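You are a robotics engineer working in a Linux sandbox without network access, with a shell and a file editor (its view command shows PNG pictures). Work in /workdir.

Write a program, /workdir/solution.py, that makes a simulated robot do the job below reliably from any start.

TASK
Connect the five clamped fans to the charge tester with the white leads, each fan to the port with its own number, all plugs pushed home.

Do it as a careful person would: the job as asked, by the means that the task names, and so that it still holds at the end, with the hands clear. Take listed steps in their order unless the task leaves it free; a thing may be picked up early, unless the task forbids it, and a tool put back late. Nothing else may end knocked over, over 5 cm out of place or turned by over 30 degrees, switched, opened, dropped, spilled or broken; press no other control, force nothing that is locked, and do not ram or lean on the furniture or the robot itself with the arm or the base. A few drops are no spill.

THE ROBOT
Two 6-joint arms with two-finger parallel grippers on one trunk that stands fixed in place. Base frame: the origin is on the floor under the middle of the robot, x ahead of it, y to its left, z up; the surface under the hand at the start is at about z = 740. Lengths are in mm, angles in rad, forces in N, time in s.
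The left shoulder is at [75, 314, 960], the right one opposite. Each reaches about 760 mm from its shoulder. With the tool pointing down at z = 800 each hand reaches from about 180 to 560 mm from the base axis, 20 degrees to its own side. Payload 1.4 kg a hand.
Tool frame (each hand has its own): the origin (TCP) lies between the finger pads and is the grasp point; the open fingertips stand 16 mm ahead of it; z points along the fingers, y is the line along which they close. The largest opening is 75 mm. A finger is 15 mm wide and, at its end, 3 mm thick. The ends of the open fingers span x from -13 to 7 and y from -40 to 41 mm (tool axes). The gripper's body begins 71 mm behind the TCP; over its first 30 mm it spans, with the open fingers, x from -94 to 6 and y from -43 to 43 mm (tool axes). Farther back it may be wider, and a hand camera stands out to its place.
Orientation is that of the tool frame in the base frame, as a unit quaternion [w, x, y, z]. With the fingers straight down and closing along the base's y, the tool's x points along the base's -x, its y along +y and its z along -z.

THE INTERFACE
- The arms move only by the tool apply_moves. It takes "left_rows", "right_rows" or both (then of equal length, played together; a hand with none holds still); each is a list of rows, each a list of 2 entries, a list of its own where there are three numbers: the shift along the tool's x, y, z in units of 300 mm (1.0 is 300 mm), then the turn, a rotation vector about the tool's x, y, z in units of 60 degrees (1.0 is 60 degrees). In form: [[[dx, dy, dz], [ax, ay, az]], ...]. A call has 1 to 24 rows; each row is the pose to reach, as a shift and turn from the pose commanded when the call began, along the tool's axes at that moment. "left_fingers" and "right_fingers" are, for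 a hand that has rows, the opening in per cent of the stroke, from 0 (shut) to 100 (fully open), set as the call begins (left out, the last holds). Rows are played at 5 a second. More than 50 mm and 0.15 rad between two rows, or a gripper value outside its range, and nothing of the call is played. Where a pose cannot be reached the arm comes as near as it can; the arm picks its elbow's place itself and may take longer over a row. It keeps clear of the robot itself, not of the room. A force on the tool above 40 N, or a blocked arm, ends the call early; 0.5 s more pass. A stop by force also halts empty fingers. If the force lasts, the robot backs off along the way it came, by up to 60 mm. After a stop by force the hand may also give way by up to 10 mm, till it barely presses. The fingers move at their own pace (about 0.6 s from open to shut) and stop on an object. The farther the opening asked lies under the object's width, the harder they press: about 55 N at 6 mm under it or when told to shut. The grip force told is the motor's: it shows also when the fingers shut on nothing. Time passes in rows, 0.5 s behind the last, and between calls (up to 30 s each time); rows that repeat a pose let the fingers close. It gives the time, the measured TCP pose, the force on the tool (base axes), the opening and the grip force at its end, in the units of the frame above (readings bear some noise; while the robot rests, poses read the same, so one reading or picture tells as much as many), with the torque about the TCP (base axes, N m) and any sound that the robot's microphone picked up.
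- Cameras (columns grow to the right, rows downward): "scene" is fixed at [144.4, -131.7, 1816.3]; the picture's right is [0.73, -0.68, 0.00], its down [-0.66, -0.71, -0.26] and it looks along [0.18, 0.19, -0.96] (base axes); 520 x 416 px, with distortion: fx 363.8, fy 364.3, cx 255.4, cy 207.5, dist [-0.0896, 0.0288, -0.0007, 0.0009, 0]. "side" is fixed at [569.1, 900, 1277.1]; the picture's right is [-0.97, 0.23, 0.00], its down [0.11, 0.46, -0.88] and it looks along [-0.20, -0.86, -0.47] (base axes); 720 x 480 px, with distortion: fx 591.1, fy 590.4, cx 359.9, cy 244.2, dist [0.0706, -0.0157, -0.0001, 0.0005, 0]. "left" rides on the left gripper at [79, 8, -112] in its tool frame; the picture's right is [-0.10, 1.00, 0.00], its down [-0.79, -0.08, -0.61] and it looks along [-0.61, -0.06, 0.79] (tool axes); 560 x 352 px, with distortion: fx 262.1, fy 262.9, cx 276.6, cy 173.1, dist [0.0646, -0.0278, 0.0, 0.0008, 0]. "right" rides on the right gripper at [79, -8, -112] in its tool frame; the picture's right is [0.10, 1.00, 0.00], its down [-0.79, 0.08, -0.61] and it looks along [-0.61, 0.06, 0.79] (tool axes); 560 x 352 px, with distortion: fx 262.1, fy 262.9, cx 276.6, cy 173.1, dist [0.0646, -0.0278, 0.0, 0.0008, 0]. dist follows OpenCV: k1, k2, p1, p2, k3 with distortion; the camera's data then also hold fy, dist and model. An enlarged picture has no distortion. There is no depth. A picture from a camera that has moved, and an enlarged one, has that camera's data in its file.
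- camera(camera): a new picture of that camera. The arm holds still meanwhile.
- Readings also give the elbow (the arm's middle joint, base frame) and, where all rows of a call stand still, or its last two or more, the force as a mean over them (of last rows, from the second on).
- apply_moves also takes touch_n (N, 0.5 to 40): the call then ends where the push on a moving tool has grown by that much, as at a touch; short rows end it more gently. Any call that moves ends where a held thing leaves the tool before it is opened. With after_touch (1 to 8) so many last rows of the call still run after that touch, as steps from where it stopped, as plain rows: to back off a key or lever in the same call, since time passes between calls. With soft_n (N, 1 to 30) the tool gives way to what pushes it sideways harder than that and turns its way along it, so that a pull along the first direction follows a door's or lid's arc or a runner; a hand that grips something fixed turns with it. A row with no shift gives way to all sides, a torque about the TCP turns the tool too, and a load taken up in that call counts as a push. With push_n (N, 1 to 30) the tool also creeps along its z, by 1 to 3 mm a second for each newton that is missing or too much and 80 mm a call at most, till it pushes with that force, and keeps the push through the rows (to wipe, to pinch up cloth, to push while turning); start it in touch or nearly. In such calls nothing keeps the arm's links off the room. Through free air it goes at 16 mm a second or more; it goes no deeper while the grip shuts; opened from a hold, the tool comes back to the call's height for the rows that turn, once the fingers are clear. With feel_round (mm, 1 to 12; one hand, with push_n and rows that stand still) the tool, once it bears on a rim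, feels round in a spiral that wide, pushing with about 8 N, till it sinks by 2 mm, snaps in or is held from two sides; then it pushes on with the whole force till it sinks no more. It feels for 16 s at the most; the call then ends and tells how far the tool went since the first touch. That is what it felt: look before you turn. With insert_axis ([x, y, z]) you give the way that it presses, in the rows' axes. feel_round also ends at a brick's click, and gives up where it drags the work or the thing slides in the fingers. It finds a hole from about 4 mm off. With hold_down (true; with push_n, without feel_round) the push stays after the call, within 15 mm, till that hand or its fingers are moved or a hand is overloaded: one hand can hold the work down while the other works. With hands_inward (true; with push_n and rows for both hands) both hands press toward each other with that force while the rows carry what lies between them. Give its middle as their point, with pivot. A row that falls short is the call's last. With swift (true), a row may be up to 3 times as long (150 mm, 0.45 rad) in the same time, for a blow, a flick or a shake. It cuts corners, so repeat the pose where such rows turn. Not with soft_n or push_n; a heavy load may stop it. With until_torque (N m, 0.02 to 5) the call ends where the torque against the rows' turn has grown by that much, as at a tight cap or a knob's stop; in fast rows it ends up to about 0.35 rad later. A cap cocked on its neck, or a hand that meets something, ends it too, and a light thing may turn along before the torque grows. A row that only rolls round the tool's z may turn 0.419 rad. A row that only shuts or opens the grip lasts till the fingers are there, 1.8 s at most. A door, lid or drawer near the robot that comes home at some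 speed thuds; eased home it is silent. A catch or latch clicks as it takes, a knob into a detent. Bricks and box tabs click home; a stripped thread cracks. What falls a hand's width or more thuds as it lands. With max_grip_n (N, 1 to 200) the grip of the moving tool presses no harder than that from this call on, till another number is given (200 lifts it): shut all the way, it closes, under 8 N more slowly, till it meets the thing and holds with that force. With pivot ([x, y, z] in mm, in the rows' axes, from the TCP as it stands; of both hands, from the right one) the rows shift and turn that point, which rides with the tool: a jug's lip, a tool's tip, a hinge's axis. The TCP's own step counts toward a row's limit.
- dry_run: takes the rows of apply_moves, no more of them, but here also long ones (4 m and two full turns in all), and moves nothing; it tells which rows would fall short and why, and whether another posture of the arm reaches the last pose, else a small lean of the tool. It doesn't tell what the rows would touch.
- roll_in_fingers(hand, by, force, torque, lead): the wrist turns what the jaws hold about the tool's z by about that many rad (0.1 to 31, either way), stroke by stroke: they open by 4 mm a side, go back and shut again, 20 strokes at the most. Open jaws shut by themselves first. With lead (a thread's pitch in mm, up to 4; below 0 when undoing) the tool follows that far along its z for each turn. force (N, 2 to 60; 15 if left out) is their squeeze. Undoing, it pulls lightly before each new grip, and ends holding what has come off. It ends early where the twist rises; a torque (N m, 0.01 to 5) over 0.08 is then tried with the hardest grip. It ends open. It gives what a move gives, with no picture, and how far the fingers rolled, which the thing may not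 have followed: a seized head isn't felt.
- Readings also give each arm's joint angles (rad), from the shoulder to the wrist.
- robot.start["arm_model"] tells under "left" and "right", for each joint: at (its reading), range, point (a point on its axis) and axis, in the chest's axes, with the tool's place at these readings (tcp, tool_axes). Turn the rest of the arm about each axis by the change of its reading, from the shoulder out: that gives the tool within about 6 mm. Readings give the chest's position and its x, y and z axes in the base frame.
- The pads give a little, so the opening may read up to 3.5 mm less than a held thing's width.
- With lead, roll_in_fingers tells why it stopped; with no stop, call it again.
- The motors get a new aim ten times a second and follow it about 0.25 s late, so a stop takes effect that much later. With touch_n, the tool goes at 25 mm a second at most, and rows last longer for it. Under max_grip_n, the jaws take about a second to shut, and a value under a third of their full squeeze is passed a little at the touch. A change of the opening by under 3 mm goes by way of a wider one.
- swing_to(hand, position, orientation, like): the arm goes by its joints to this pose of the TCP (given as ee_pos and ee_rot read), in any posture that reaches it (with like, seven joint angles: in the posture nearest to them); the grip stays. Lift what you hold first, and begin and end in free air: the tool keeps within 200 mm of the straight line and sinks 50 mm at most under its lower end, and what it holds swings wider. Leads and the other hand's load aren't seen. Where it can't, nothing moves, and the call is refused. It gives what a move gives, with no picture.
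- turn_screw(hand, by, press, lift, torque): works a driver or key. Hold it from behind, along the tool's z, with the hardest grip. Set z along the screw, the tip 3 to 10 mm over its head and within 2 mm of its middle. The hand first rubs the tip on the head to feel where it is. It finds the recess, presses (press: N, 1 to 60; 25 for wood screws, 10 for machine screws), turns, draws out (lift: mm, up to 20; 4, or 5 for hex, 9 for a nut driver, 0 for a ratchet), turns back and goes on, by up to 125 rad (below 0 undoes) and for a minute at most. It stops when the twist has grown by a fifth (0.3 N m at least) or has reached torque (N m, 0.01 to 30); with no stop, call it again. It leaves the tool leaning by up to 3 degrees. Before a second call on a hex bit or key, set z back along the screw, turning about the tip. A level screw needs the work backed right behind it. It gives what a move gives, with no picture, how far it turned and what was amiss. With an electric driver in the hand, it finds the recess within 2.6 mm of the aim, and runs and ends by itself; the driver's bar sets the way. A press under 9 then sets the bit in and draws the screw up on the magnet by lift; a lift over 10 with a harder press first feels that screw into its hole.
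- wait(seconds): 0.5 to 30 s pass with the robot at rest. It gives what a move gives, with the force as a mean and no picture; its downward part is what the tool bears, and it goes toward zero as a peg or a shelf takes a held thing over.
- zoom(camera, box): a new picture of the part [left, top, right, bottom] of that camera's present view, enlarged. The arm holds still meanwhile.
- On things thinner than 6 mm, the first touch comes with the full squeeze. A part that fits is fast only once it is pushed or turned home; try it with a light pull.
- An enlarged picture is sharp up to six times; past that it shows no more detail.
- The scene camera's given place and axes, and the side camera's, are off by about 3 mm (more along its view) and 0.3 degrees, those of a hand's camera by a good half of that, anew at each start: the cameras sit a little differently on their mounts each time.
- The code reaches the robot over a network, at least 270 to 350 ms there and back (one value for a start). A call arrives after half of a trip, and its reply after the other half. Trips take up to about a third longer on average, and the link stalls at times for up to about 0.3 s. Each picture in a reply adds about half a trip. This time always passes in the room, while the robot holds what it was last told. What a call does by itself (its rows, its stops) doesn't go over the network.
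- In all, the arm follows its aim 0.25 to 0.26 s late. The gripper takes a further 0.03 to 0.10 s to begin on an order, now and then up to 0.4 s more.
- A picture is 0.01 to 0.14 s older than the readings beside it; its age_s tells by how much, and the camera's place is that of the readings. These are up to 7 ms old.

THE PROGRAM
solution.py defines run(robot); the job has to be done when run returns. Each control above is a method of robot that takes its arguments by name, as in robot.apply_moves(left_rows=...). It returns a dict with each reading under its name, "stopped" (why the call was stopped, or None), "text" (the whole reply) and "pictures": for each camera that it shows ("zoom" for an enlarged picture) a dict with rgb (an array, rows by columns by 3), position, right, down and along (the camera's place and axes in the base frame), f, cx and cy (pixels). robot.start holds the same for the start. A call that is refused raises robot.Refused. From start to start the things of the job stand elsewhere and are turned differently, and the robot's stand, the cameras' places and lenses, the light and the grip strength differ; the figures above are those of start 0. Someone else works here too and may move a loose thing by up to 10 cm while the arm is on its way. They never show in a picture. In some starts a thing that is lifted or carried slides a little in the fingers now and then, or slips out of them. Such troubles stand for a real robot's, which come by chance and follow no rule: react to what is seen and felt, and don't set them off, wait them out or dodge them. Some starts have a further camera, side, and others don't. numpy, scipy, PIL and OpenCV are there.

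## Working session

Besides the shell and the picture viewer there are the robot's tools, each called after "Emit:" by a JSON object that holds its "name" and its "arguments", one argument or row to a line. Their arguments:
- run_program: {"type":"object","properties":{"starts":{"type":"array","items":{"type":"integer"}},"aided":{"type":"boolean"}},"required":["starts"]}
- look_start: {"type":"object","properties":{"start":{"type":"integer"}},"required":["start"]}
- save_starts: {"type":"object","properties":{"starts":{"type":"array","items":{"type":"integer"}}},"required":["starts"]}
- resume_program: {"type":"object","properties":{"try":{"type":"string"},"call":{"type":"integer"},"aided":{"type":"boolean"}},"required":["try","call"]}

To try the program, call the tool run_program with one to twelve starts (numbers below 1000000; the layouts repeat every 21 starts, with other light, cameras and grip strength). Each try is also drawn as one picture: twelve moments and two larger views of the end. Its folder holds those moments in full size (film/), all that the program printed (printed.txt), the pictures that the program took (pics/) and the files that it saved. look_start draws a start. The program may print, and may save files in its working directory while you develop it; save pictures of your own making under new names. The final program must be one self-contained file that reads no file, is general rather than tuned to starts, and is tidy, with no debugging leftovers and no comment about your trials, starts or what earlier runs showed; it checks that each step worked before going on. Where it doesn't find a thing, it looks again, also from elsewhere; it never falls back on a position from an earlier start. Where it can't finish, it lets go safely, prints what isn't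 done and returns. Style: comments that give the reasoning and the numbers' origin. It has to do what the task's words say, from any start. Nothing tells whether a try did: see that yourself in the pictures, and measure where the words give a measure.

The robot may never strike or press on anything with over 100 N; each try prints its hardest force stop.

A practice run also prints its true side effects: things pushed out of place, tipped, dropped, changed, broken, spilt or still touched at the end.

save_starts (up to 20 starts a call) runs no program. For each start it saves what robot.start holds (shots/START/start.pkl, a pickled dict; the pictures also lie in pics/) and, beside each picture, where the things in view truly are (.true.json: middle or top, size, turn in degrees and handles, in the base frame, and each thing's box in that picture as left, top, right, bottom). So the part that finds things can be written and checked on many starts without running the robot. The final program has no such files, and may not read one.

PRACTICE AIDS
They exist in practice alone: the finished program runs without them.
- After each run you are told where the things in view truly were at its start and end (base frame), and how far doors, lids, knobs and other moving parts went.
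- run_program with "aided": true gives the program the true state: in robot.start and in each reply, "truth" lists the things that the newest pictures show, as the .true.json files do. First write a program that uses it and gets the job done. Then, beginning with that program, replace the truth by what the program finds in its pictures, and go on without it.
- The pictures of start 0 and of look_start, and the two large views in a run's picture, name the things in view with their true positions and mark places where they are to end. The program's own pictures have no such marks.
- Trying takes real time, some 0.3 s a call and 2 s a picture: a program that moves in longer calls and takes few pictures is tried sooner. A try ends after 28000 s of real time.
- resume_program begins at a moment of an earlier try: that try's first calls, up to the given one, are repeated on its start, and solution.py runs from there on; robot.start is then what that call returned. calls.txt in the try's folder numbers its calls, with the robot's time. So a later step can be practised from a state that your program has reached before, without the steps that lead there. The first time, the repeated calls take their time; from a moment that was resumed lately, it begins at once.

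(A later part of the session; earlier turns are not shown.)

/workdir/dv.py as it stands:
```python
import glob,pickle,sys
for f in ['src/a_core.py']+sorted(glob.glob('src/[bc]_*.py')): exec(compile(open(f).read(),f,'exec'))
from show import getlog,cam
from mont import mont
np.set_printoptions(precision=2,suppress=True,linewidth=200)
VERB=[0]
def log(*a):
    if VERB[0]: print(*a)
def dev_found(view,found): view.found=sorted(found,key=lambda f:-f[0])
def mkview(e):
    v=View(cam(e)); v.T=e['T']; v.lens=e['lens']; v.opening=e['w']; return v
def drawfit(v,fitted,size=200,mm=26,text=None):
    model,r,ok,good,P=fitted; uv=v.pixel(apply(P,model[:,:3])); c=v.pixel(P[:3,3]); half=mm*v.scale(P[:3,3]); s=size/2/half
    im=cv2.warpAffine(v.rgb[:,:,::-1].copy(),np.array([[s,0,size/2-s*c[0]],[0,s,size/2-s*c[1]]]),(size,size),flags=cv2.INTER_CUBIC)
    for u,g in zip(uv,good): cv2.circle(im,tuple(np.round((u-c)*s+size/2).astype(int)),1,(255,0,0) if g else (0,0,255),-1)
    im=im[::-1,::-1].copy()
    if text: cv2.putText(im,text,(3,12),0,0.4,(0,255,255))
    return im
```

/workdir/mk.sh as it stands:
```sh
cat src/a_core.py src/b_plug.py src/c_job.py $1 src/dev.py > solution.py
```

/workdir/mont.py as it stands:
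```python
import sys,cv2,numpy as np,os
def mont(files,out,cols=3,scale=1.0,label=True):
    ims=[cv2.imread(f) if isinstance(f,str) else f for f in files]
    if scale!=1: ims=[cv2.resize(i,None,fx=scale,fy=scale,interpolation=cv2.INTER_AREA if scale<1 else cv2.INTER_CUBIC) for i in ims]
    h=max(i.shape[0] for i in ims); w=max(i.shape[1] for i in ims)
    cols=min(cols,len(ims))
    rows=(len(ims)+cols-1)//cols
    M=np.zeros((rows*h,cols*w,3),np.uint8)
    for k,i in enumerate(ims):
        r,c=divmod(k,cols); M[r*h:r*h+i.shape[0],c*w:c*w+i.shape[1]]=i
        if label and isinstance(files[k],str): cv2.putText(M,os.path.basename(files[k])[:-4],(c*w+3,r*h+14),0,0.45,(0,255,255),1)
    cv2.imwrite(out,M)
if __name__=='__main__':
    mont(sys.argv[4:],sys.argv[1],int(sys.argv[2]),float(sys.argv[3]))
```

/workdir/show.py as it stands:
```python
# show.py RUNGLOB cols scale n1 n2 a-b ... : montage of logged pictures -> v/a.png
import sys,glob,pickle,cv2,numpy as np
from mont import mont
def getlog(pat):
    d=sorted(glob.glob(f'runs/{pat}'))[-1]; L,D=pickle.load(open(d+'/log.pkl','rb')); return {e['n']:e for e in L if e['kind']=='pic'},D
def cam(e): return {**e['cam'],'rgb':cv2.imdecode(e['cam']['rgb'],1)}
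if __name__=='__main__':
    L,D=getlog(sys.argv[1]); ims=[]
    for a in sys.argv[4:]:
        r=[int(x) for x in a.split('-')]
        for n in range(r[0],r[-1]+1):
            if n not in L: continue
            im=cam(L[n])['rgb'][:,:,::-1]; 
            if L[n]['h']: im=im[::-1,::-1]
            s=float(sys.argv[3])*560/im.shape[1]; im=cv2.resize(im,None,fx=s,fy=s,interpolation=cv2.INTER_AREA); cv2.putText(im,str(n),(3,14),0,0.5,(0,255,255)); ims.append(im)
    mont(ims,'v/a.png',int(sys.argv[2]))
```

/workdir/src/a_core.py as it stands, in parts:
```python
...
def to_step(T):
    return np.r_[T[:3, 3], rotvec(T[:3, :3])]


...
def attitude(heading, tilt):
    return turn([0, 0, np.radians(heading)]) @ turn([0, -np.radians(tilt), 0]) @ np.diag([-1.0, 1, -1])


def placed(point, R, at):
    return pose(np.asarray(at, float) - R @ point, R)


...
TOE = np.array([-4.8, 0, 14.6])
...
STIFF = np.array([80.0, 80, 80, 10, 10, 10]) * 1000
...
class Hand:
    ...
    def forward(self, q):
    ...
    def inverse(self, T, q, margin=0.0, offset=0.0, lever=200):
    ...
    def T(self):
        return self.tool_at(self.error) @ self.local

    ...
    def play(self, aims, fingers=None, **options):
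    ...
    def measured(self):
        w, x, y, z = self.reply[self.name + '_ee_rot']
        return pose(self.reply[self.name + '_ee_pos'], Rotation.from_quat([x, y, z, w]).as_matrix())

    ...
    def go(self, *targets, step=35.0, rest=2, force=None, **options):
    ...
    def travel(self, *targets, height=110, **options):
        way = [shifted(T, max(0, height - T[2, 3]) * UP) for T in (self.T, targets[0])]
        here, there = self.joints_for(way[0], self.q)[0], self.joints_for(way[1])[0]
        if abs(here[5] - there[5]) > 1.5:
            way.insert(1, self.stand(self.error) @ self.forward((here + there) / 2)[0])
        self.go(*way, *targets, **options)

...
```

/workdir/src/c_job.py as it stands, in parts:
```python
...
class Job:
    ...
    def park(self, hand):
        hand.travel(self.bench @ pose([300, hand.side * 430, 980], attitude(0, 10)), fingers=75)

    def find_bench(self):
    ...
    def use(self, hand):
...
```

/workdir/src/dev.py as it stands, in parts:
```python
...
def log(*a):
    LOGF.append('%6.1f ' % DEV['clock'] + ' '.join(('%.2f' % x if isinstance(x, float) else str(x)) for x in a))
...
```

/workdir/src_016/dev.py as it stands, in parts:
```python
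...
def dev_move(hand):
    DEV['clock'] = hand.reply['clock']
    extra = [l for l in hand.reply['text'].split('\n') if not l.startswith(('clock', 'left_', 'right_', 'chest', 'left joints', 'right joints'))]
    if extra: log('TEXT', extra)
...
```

View /workdir/v/a.png

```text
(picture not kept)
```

```bash
cd /workdir && ls -la --time-style=full-iso runs/017_start*/log.txt && sed -i "s/'chest', 'left joints'/'chest', 'stops so far', 'left joints'/" src/dev.py && cat > lg.sh <<'E'
# lg.sh RUN t0 t1 [grep pattern]
awk -v a=$2 -v b=$3 '$1+0>=a && $1+0<=b' runs/$1/log.txt | grep -v "TEXT \['stops so far: [0-9]*'\]" | grep -E "${4:-.}" | sed -E 's/ +/ /g; s/\[ /[/g; s/ \]/]/g' | cut -c1-${5:-130}
E
sh lg.sh 017_start0 515 530 push; sh lg.sh 017_start0 350 422 "pivot|hold|lined|push"; echo; sh lg.sh 017_start1 0 2000 "=== port|take wide|hold wide|TROUBLE|lined" 105
```

```text
-rw-r--r-- 1 agent agent 50281 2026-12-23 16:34:11.214807028 +0000 runs/017_start0/log.txt
-rw-r--r-- 1 agent agent 58741 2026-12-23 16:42:26.868640074 +0000 runs/017_start1/log.txt
-rw-r--r-- 1 agent agent  6768 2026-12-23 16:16:30.202712339 +0000 runs/017_start3/log.txt
 516.4 push 3 [2.5 1.4 -0.4]
 518.4 push 5 [3.4 1.5 -0.2]
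 520.7 push 7 [3.4 2.2 -1.]
 523.0 push 9 [3.9 2.4 -1.4]
 525.1 push 11 [4.6 2.7 -0.5]
 527.1 push 13 [5.5 2.6 0.1]
 350.3 hold wide(92.6 -19.5 -2.3|h27 p-20 r0|0.89) [1.1 0.1 13.4] 50.68 was [1.1 -0. 13.6] 51.07 [(51, 0.89)]
 362.3 pivot 1.20 59.68 [-45.1 -34.9 -10.9]
 365.3 pivot 1.47 63.68 [-45.1 -36.3 -9.8]
 367.5 pivot 1.95 71.68 [-45.3 -36.3 -9.2]
 370.0 pivot 2.27 83.68 [-45.4 -36. -8.]
 373.9 hold wide(-86.0 -36.6 24.4|h-2 p-70 r-1|0.84) [4.1 0.1 14.7] 69.48 was [3. 0.1 13.] 83.68 [(80, 0.51), (79, 0.49), (82, 0.5
 384.4 pivot 1.20 77.48 [-45.1 -36.6 -7.7]
 386.8 pivot 1.52 77.48 [-45. -36.5 -7.7]
 388.7 pivot 1.90 79.48 [-45.3 -36.2 -7.8]
 390.5 pivot 2.22 83.48 [-45.1 -35.9 -7.8]
 394.4 hold wide(-87.5 -35.9 24.8|h-1 p-77 r-1|1.00) [5.9 0.1 13.9] 76.38 was [5.1 0.1 13.9] 83.48 [(76, 1.0), (76, 1.0), (76, 1.0
 400.8 lined up [-3.8 0.3 2.6] 0
 403.6 lined up [-0.6 0.4 -3.2] 0
 406.6 lined up [-3.1 -0.3 0.8] 0
 411.5 push 3 [5.4 0. 1.6]
 413.6 push 5 [5.9 0.3 1.6]
 415.6 push 7 [6.2 0.4 1.7]
 417.5 push 9 [7.3 0.7 1.5]
 419.4 push 11 [11.8 0.7 1.1]

 78.0 lined up [-2. -0.2 -0.1] 0
 99.3 === port 5
 106.9 take wide(99.3 -95.5 -26.9|h10 p-19 r0|1.00) (False, 30, 1, 32.2)
 133.1 hold wide(99.3 -93.9 -1.4|h10 p-18 r-0|0.91) [-2.1 0.1 13.] 48.14 was [-2.3 -0. 13.7] 47.85 [(48, 
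 159.8 hold wide(-80.9 -105.8 24.0|h-0 p-75 r-0|0.71) [-0.2 -0. 14.4] 75.04 was [0.3 0.1 14.4] 83.14 [(77
 180.5 hold wide(-82.6 -106.1 23.4|h-1 p-73 r-1|0.99) [1.9 0.1 15.] 72.71 was [0.5 -0. 14.6] 84.04 [(92, 
 199.1 hold wide(-84.1 -105.1 24.5|h-1 p-79 r-1|0.96) [3.2 0.1 14.9] 79.30 was [3. 0.1 14.7] 85.71 [(79, 
 205.6 lined up [-2.6 -0.5 1.] 0
 283.4 lined up [-1.8 0.1 0.1] 0
 305.9 === port 4
 313.6 take wide(101.6 -24.0 -27.0|h15 p-19 r0|1.00) (False, 30, 1, 32.2)
 329.0 hold wide(103.6 -23.6 -0.8|h15 p-18 r-0|0.92) [0.4 0.1 12.5] 48.42 was [0.3 0. 12.9] 48.59 [(48, 0
 357.5 hold wide(-83.7 -35.2 24.3|h-0 p-64 r-0|0.88) [3.4 0.1 13.8] 63.97 was [2.1 0.1 12.6] 84.42 [(81, 
 380.9 hold wide(-85.8 -35.9 26.6|h0 p-78 r0|1.00) [5.6 0.1 13.7] 77.66 was [4.8 0.1 12.6] 87.97 [(78, 1.
 387.9 lined up [-2.4 1.2 2.2] 4
 390.7 lined up [0.7 -0.7 -3.9] 4
 393.9 lined up [-2.1 -0.9 3.1] 4
 396.8 lined up [0.8 0.7 -4.] 4
 491.6 lined up [-1.7 -0.5 -2.8] 0
 494.6 lined up [-4.1 -0.6 1.8] 0
 497.5 lined up [-2.7 0.1 -0.4] 0
 516.4 === port 3
 524.0 take wide(108.4 49.0 -28.0|h12 p-3 r3|0.89) (False, 30, 1, 32.2)
 539.9 hold wide(105.7 51.1 -1.4|h15 p-17 r1|0.97) [1.1 0. 13.5] 47.42 was [0.7 -0. 14.3] 46.90 [(47, 0.9
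 568.0 hold wide(-84.4 36.1 25.5|h1 p-81 r1|0.51) [4.2 0.1 13.3] 81.55 was [3.3 0. 12.9] 86.42 [(82, 0.51
 574.4 lined up [-2.8 -0.7 1.7] 0
 577.1 lined up [-1.3 -0.4 0.3] 0
 655.3 lined up [-1.7 -1.1 -0.9] 0
 675.9 === port 2
 684.4 take wide(97.5 122.6 -26.5|h20 p-20 r-0|1.00) (False, 30, 1, 32.2)
 706.8 hold wide(97.9 124.6 -1.1|h20 p-20 r-1|0.83) [-1.5 0.1 12.] 50.19 was [-1.5 -0. 12.6] 49.90 [(50, 
 733.0 hold wide(-78.7 105.4 27.0|h0 p-68 r0|0.50) [-1.7 0.1 12.3] 68.04 was [0. 0.1 13.2] 83.19 [(82, 0.
 747.4 hold wide(-79.3 105.9 26.5|h0 p-69 r0|0.47) [-1.8 0.2 12.4] 68.46 was [-0.8 0.1 13.1] 86.04 [(81, 
 762.2 hold wide(-79.5 104.1 31.1|h1 p-68 r1|0.54) [0.1 0.1 9.4] 67.90 was [-0.9 0.2 13.3] 87.46 [(84, 0.
 777.6 hold wide(-79.4 104.8 30.1|h0 p-68 r1|0.55) [0. 0.1 9.4] 67.73 was [-0.1 0.1 9.8] 83.90 [(80, 0.25
 792.6 hold wide(-79.5 105.3 29.9|h1 p-67 r1|0.56) [0.1 0. 9.6] 67.21 was [-0.1 0.1 9.8] 84.73 [(80, 0.19
 807.6 hold wide(-79.7 104.7 29.6|h1 p-67 r0|0.53) [0.1 -0.2 9.6] 67.03 was [-0. 0. 9.9] 83.21 [(80, 0.22
 807.6 TROUBLE the wide plug does not go into port 2
 822.1 === port 2
 830.5 take wide(101.3 119.1 -29.4|h-13 p-3 r4|0.95) (False, 30, 1, 32.2)
 846.4 hold wide(103.0 120.1 0.7|h-10 p-17 r1|0.98) [3.2 0.1 12.7] 47.57 was [0.7 -0. 12.1] 33.93 [(42, 0
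 876.4 hold wide(-87.9 105.0 26.0|h0 p-72 r1|0.91) [6.7 0. 13.5] 71.47 was [4.5 0.1 10.8] 86.57 [(81, 0.3
 897.7 hold wide(-88.6 105.8 26.4|h-1 p-76 r-0|1.00) [7.7 0.1 13.4] 75.87 was [7.3 0. 12.3] 83.47 [(76, 1
 918.5 hold wide(-88.4 105.9 26.4|h-1 p-79 r-1|1.00) [8.5 0.1 13.4] 79.33 was [8.1 0.1 12.5] 83.87 [(79, 
 924.8 lined up [-2.4 -1. 1.] 0
1004.1 lined up [-2.1 -0.5 -1.9] 0
1007.0 lined up [-2.7 0.9 -1.3] 0
1027.6 === port 1
1035.5 take wide(107.3 190.0 -29.5|h10 p-4 r3|0.95) (False, 30, 1, 32.2)
1052.7 hold wide(107.3 189.2 -2.5|h10 p-18 r0|0.96) [0.7 0. 13.8] 48.04 was [0.2 0. 14.6] 46.86 [(48, 0.9
1078.9 TROUBLE stopped in row 8 (left hand): the held thing left the tool; the commanded pose is now the 
1085.4 === port 1
```

```bash
cd /workdir
sh lg.sh 017_start1 381 412 "go|learn|lined|push" | head -24;  sh lg.sh 017_start1 485 498 "go|learn|lined"
cat > fits.py <<'E'
# fits.py RUN what [shape] [t0 t1]
from dv import *
ims=[]
for r in sys.argv[1].split(','):
    L,D=getlog(r)
    for n,e in L.items():
        if e.get('what')==sys.argv[2] and eval(sys.argv[3] if len(sys.argv)>3 else '1',dict(e=e,n=n,t=e['clock'],s=e['fit'][3].mean(),load=(e['load'] or [0])[0],P=e['fit'][4])):
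            ims.append(drawfit(mkview(e),e['fit'],190,26,'%s:%d %.2f'%(r.split('start')[1],n,e['fit'][3].mean())))
print(len(ims)); mont(ims[:28],'v/a.png',7)
E
python3 fits.py 017_start1,017_start0 hold "load=='wide' and P[0,3]<0"
```

```text
 384.6 go r [8.4 -70.1 47.1] err [1.4 -0.8 1.3] [1.8 -2.9 -0.9] F [-2.6 -2.5 -0.1] w 14.70 miss 9
 384.6 learn right 253 274 0 [-0. 0.5 0.6] [-0.3 0.1 0.1] chi 6.00
 387.9 go r [6. -70.1 35.6] err [2.3 1.5 1.4] [0.2 -0.6 0.1] F [0. -0.2 0.9] w 14.70 
 387.9 learn right 87 106 0 [-0.1 0.5 1.] [-0.1 -0. 0.] chi 4.26
 387.9 lined up [-2.4 1.2 2.2] 4
 390.7 go r [4.4 -70.9 35.6] err [-1.7 0.1 -2.6] [-0. 0.3 0.1] F [-1. -0.7 1.9] w 14.70 
 390.7 learn right 86 104 0 [0.1 0.3 0.5] [-0.2 -0.1 0.1] chi 2.55
 390.7 lined up [0.7 -0.7 -3.9] 4
 393.9 go r [7.2 -70.4 35.6] err [1.7 -0.3 0.2] [0.1 -0.3 -0.1] F [0.5 -0.1 0.8] w 14.70 
 393.9 learn right 90 106 0 [-0.1 0.5 0.6] [-0.1 -0. -0.] chi 2.69
 393.9 lined up [-2.1 -0.9 3.1] 4
 396.8 go r [5. -69.8 35.6] err [-1.8 0.4 -2.] [-0.1 0.5 0.1] F [1.2 1. 3.5] w 14.70 
 396.8 learn right 86 106 0 [0.1 0.1 0.6] [-0.1 -0.1 -0.] chi 1.48
 396.8 lined up [0.8 0.7 -4.] 4
 399.4 go r [8. -70.2 32.1] err [-1.8 -0.1 0.8] [-0.2 0.1 0.2] F [-3.8 -2.5 1.] w 14.70 
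 401.8 go r [6.7 -70.1 24.8] err [0.7 -0.5 2.6] [0.3 0.2 -0.2] F [1.3 0.7 7.7] w 14.70 
 401.8 push 3 [6.1 -0.3 1.1]
 403.7 go r [6.7 -70.1 24.8] err [0.7 -0.7 2.2] [0.3 0.3 -0.3] F [2. 1.2 10.6] w 14.70 
 403.7 push 5 [6.5 -0.5 1.1]
 405.5 go r [6.7 -70.1 24.8] err [0.5 -0.1 -1.] [0.3 0.1 -0.2] F [-0.1 -0.6 8.8] w 14.70 
 405.5 push 7 [9.8 0.1 1.]
 407.2 go r [7.2 -70.2 23.8] err [-0.4 -0.2 0.5] [-0. 0.1 0.] F [0.1 -1. 3.1] w 14.70 
 411.4 go r [6. -71.4 81.] err [-4.1 -1.6 -1.] [1. -1.2 -0.3] F [4. 3.2 -0.9] w 27.70 miss 7
 486.2 go l [94.9 0. 27.8] err [-0.5 -0.2 0.7] [0.1 -0. -0.] F [2.3 -1.2 -1.6] w 11.30 
 489.4 go l [141.3 -0.1 27.6] err [-0.1 0.5 -1.1] [0. -0.1 -0.3] F [-2.8 1. 0.8] w 11.30 
 491.6 go l [153.3 -0.1 27.6] err [-0.6 0.4 -0.9] [-0.1 0.3 0.] F [-2.7 2. 0.] w 11.30 
 491.6 learn left 58 75 0 [0.7 -0.5 1.4] [0.2 0. 0.2] chi 7.97
 491.6 lined up [-1.7 -0.5 -2.8] 0
 494.6 go l [153.3 0.3 29.6] err [-0.2 -0.4 0.2] [-0.2 0.1 -0.3] F [-2.1 0.7 -0.3] w 11.30 
 494.6 learn left 38 46 0 [0.1 -0.5 -0.3] [0.1 0. -0.] chi 1.35
 494.6 lined up [-4.1 -0.6 1.8] 0
 497.5 go l [153.3 0.7 28.4] err [-0.2 -0.9 -0.4] [-0.1 0.2 -0.4] F [-3.6 0.7 0.4] w 11.30 
 497.5 learn left 56 64 0 [-0. -0.4 -0.5] [0.1 0. 0.2] chi 2.84
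 497.5 lined up [-2.7 0.1 -0.4] 0
19
```

View /workdir/v/a.png

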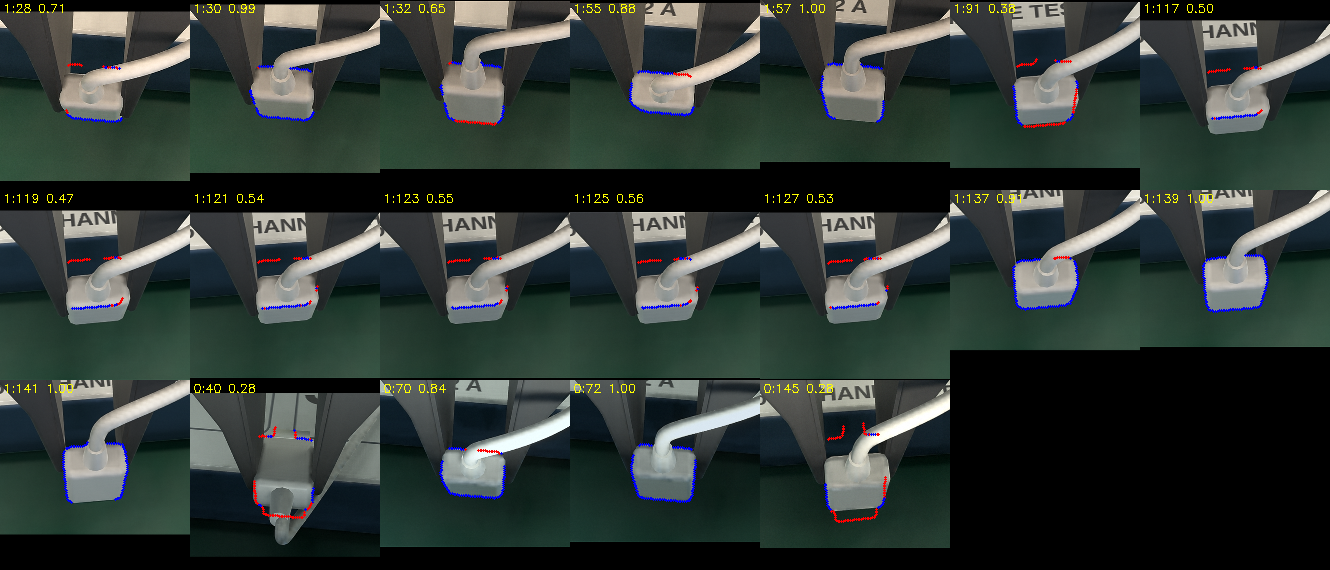

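```bash
cd /workdir && cat > exp.py <<'E'
def run(robot):
    job=Job(robot); job.find_bench(); H=job.left; job.use(H)
    R=attitude(0,34); H.travel(placed(TOE,R,[-55,60,-12]),height=60,fingers=0)
    for name,Fs,rows,rest in (('2N',np.arange(2,25,2),2,3),('1N',np.r_[3,6,8,np.arange(10,25,1)],2,3),('2N 1row',np.arange(2,25,2),1,0),('4N',np.arange(4,25,4),2,3),('4N norest',np.arange(4,25,4),2,0),('8N',[8,16,24],8,0),('ramp',[22],24,0)):
        H.go(placed(TOE,R,[-55,60,-12])); H.go(placed(TOE,R,[-42,60,-12]),step=3); q=H.inverse(H.aim,H.q)[0]; J=H.forward(H.q)[1][:3]; last=0; out=[]
        try:
            for F in Fs:
                aims=[H.forward(q+J.T@np.array([f,0,0])/STIFF)[0] for f in np.linspace(last,F,rows+1)[1:]]; last=F
                H.play(aims+aims[-1:]*rest); d=to_step(inv(H.measured())@H.aim); out.append('%g:%.0f/%.2f/%.0f'%(F,norm(d[:3]),norm(d[3:]),norm(H.force)))
        except Stopped as e: out.append('%g STOP %s'%(F,str(e)[:60]))
        log('RAMP',name,*out)
    H.go(placed(TOE,R,[-65,60,-12])); job.park(H)
E
sh mk.sh exp.py
```

```text
(no output)
```

Emit:
{"name": "run_program", "arguments": {
  "starts": [3],
  "aided": true
}}

```text
start 3: the program ran to its end; ended at 172 s after 86 calls; force stops 0; side effects: none; picture: runs/018_start3/film.png
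truly, at the start (base frame, mm): charging lead middle [446.0, 478.0, 742.0]; wide plug middle [536.0, 497.0, 744.0], turned -91.0 degrees; small plug middle [535.0, 455.0, 744.0], turned -91.0 degrees; charging lead middle [416.0, 307.0, 742.0]; wide plug middle [495.0, 355.0, 744.0], turned -72.0 degrees; small plug middle [508.0, 315.0, 744.0], turned -72.0 degrees; charging lead middle [509.0, 256.0, 742.0]; wide plug middle [579.0, 317.0, 744.0], turned -62.0 degrees; small plug middle [599.0, 280.0, 744.0], turned -62.0 degrees; charging lead middle [499.0, -217.0, 742.0]; wide plug middle [585.0, -183.0, 744.0], turned -81.0 degrees; small plug middle [592.0, -224.0, 744.0], turned -81.0 degrees; charging lead middle [377.0, -314.0, 742.0]; wide plug middle [466.0, -286.0, 744.0], turned -85.0 degrees; small plug middle [469.0, -328.0, 744.0], turned -85.0 degrees
truly, at the end (base frame, mm): charging lead middle [446.0, 478.0, 742.0]; wide plug middle [536.0, 497.0, 744.0], turned -91.0 degrees; small plug middle [535.0, 455.0, 744.0], turned -91.0 degrees; charging lead middle [416.0, 307.0, 742.0]; wide plug middle [495.0, 355.0, 744.0], turned -72.0 degrees; small plug middle [508.0, 315.0, 744.0], turned -72.0 degrees; charging lead middle [509.0, 256.0, 742.0]; wide plug middle [579.0, 317.0, 744.0], turned -62.0 degrees; small plug middle [599.0, 280.0, 744.0], turned -62.0 degrees; charging lead middle [499.0, -217.0, 742.0]; wide plug middle [585.0, -183.0, 744.0], turned -81.0 degrees; small plug middle [592.0, -224.0, 744.0], turned -81.0 degrees; charging lead middle [377.0, -314.0, 742.0]; wide plug middle [466.0, -286.0, 744.0], turned -85.0 degrees; small plug middle [469.0, -328.0, 744.0], turned -85.0 degrees
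```

```bash
cd /workdir; grep RAMP runs/018*/log.txt
```

```text
  57.5 RAMP 2N 2:16/0.05/7 4:29/0.10/7 6:43/0.15/10 8:56/0.20/13 10:70/0.25/15 12:84/0.30/15 14:97/0.35/17 16:111/0.40/19 18:124/0.45/21 20:138/0.50/23 22 STOP stopped in row 5 (left hand): the arm was blocked (hand on s
  97.2 RAMP 1N 3:23/0.07/11 6:43/0.15/13 8:56/0.20/16 10:70/0.25/17 11:76/0.27/17 12:83/0.30/19 13:90/0.32/19 14:97/0.35/20 15:103/0.37/22 16:110/0.40/23 17:117/0.42/24 18:124/0.45/24 19:130/0.47/26 20:137/0.50/26 21:144/0.52/25 22:150/0.55/27 23:157/0.57/28 24 STOP stopped in row 5 (left hand): the arm was blocked (hand on s
 114.5 RAMP 2N 1row 2:17/0.05/10 4:30/0.10/11 6:43/0.15/12 8:57/0.20/13 10:71/0.25/17 12:84/0.30/18 14:98/0.35/20 16:111/0.40/21 18:125/0.45/23 20:138/0.50/24 22 STOP stopped in row 1 (left hand): the arm was blocked (hand on s
 130.6 RAMP 4N 4:29/0.10/11 8:56/0.20/15 12:83/0.30/18 16:110/0.40/20 20:137/0.50/24 24 STOP stopped in row 5 (left hand): the arm was blocked (hand on s
 141.8 RAMP 4N norest 4:31/0.10/9 8:58/0.20/12 12:85/0.30/16 16:112/0.40/20 20 STOP stopped in row 2 (left hand): the arm was blocked (hand on s
 154.3 RAMP 8N 8:56/0.20/14 16:110/0.40/20 24 STOP stopped in row 8 (left hand): the arm was blocked (hand on s
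 164.8 RAMP ramp 22 STOP stopped in row 24 (left hand): the arm was blocked (hand on 
```

```bash
cd /workdir && ls && wc -l src/*.py && cat mk.sh
```

```text
an1.py
an10.py
an11.py
an2.py
an3.py
an4.py
an5.py
an6.py
an7.py
an8.py
an9.py
base0.py
cal.pkl
dv.py
ed.py
exp.py
expc.py
fits.py
kin.py
lg.sh
mk.sh
mont.py
pics
runs
shots
show.py
solution.py
src
src_016
start0
t1.py
tag.py
trk.py
util.py
v
  493 src/a_core.py
  152 src/b_plug.py
  456 src/c_job.py
   40 src/dev.py
 1141 total
cat src/a_core.py src/b_plug.py src/c_job.py $1 src/dev.py > solution.py
```

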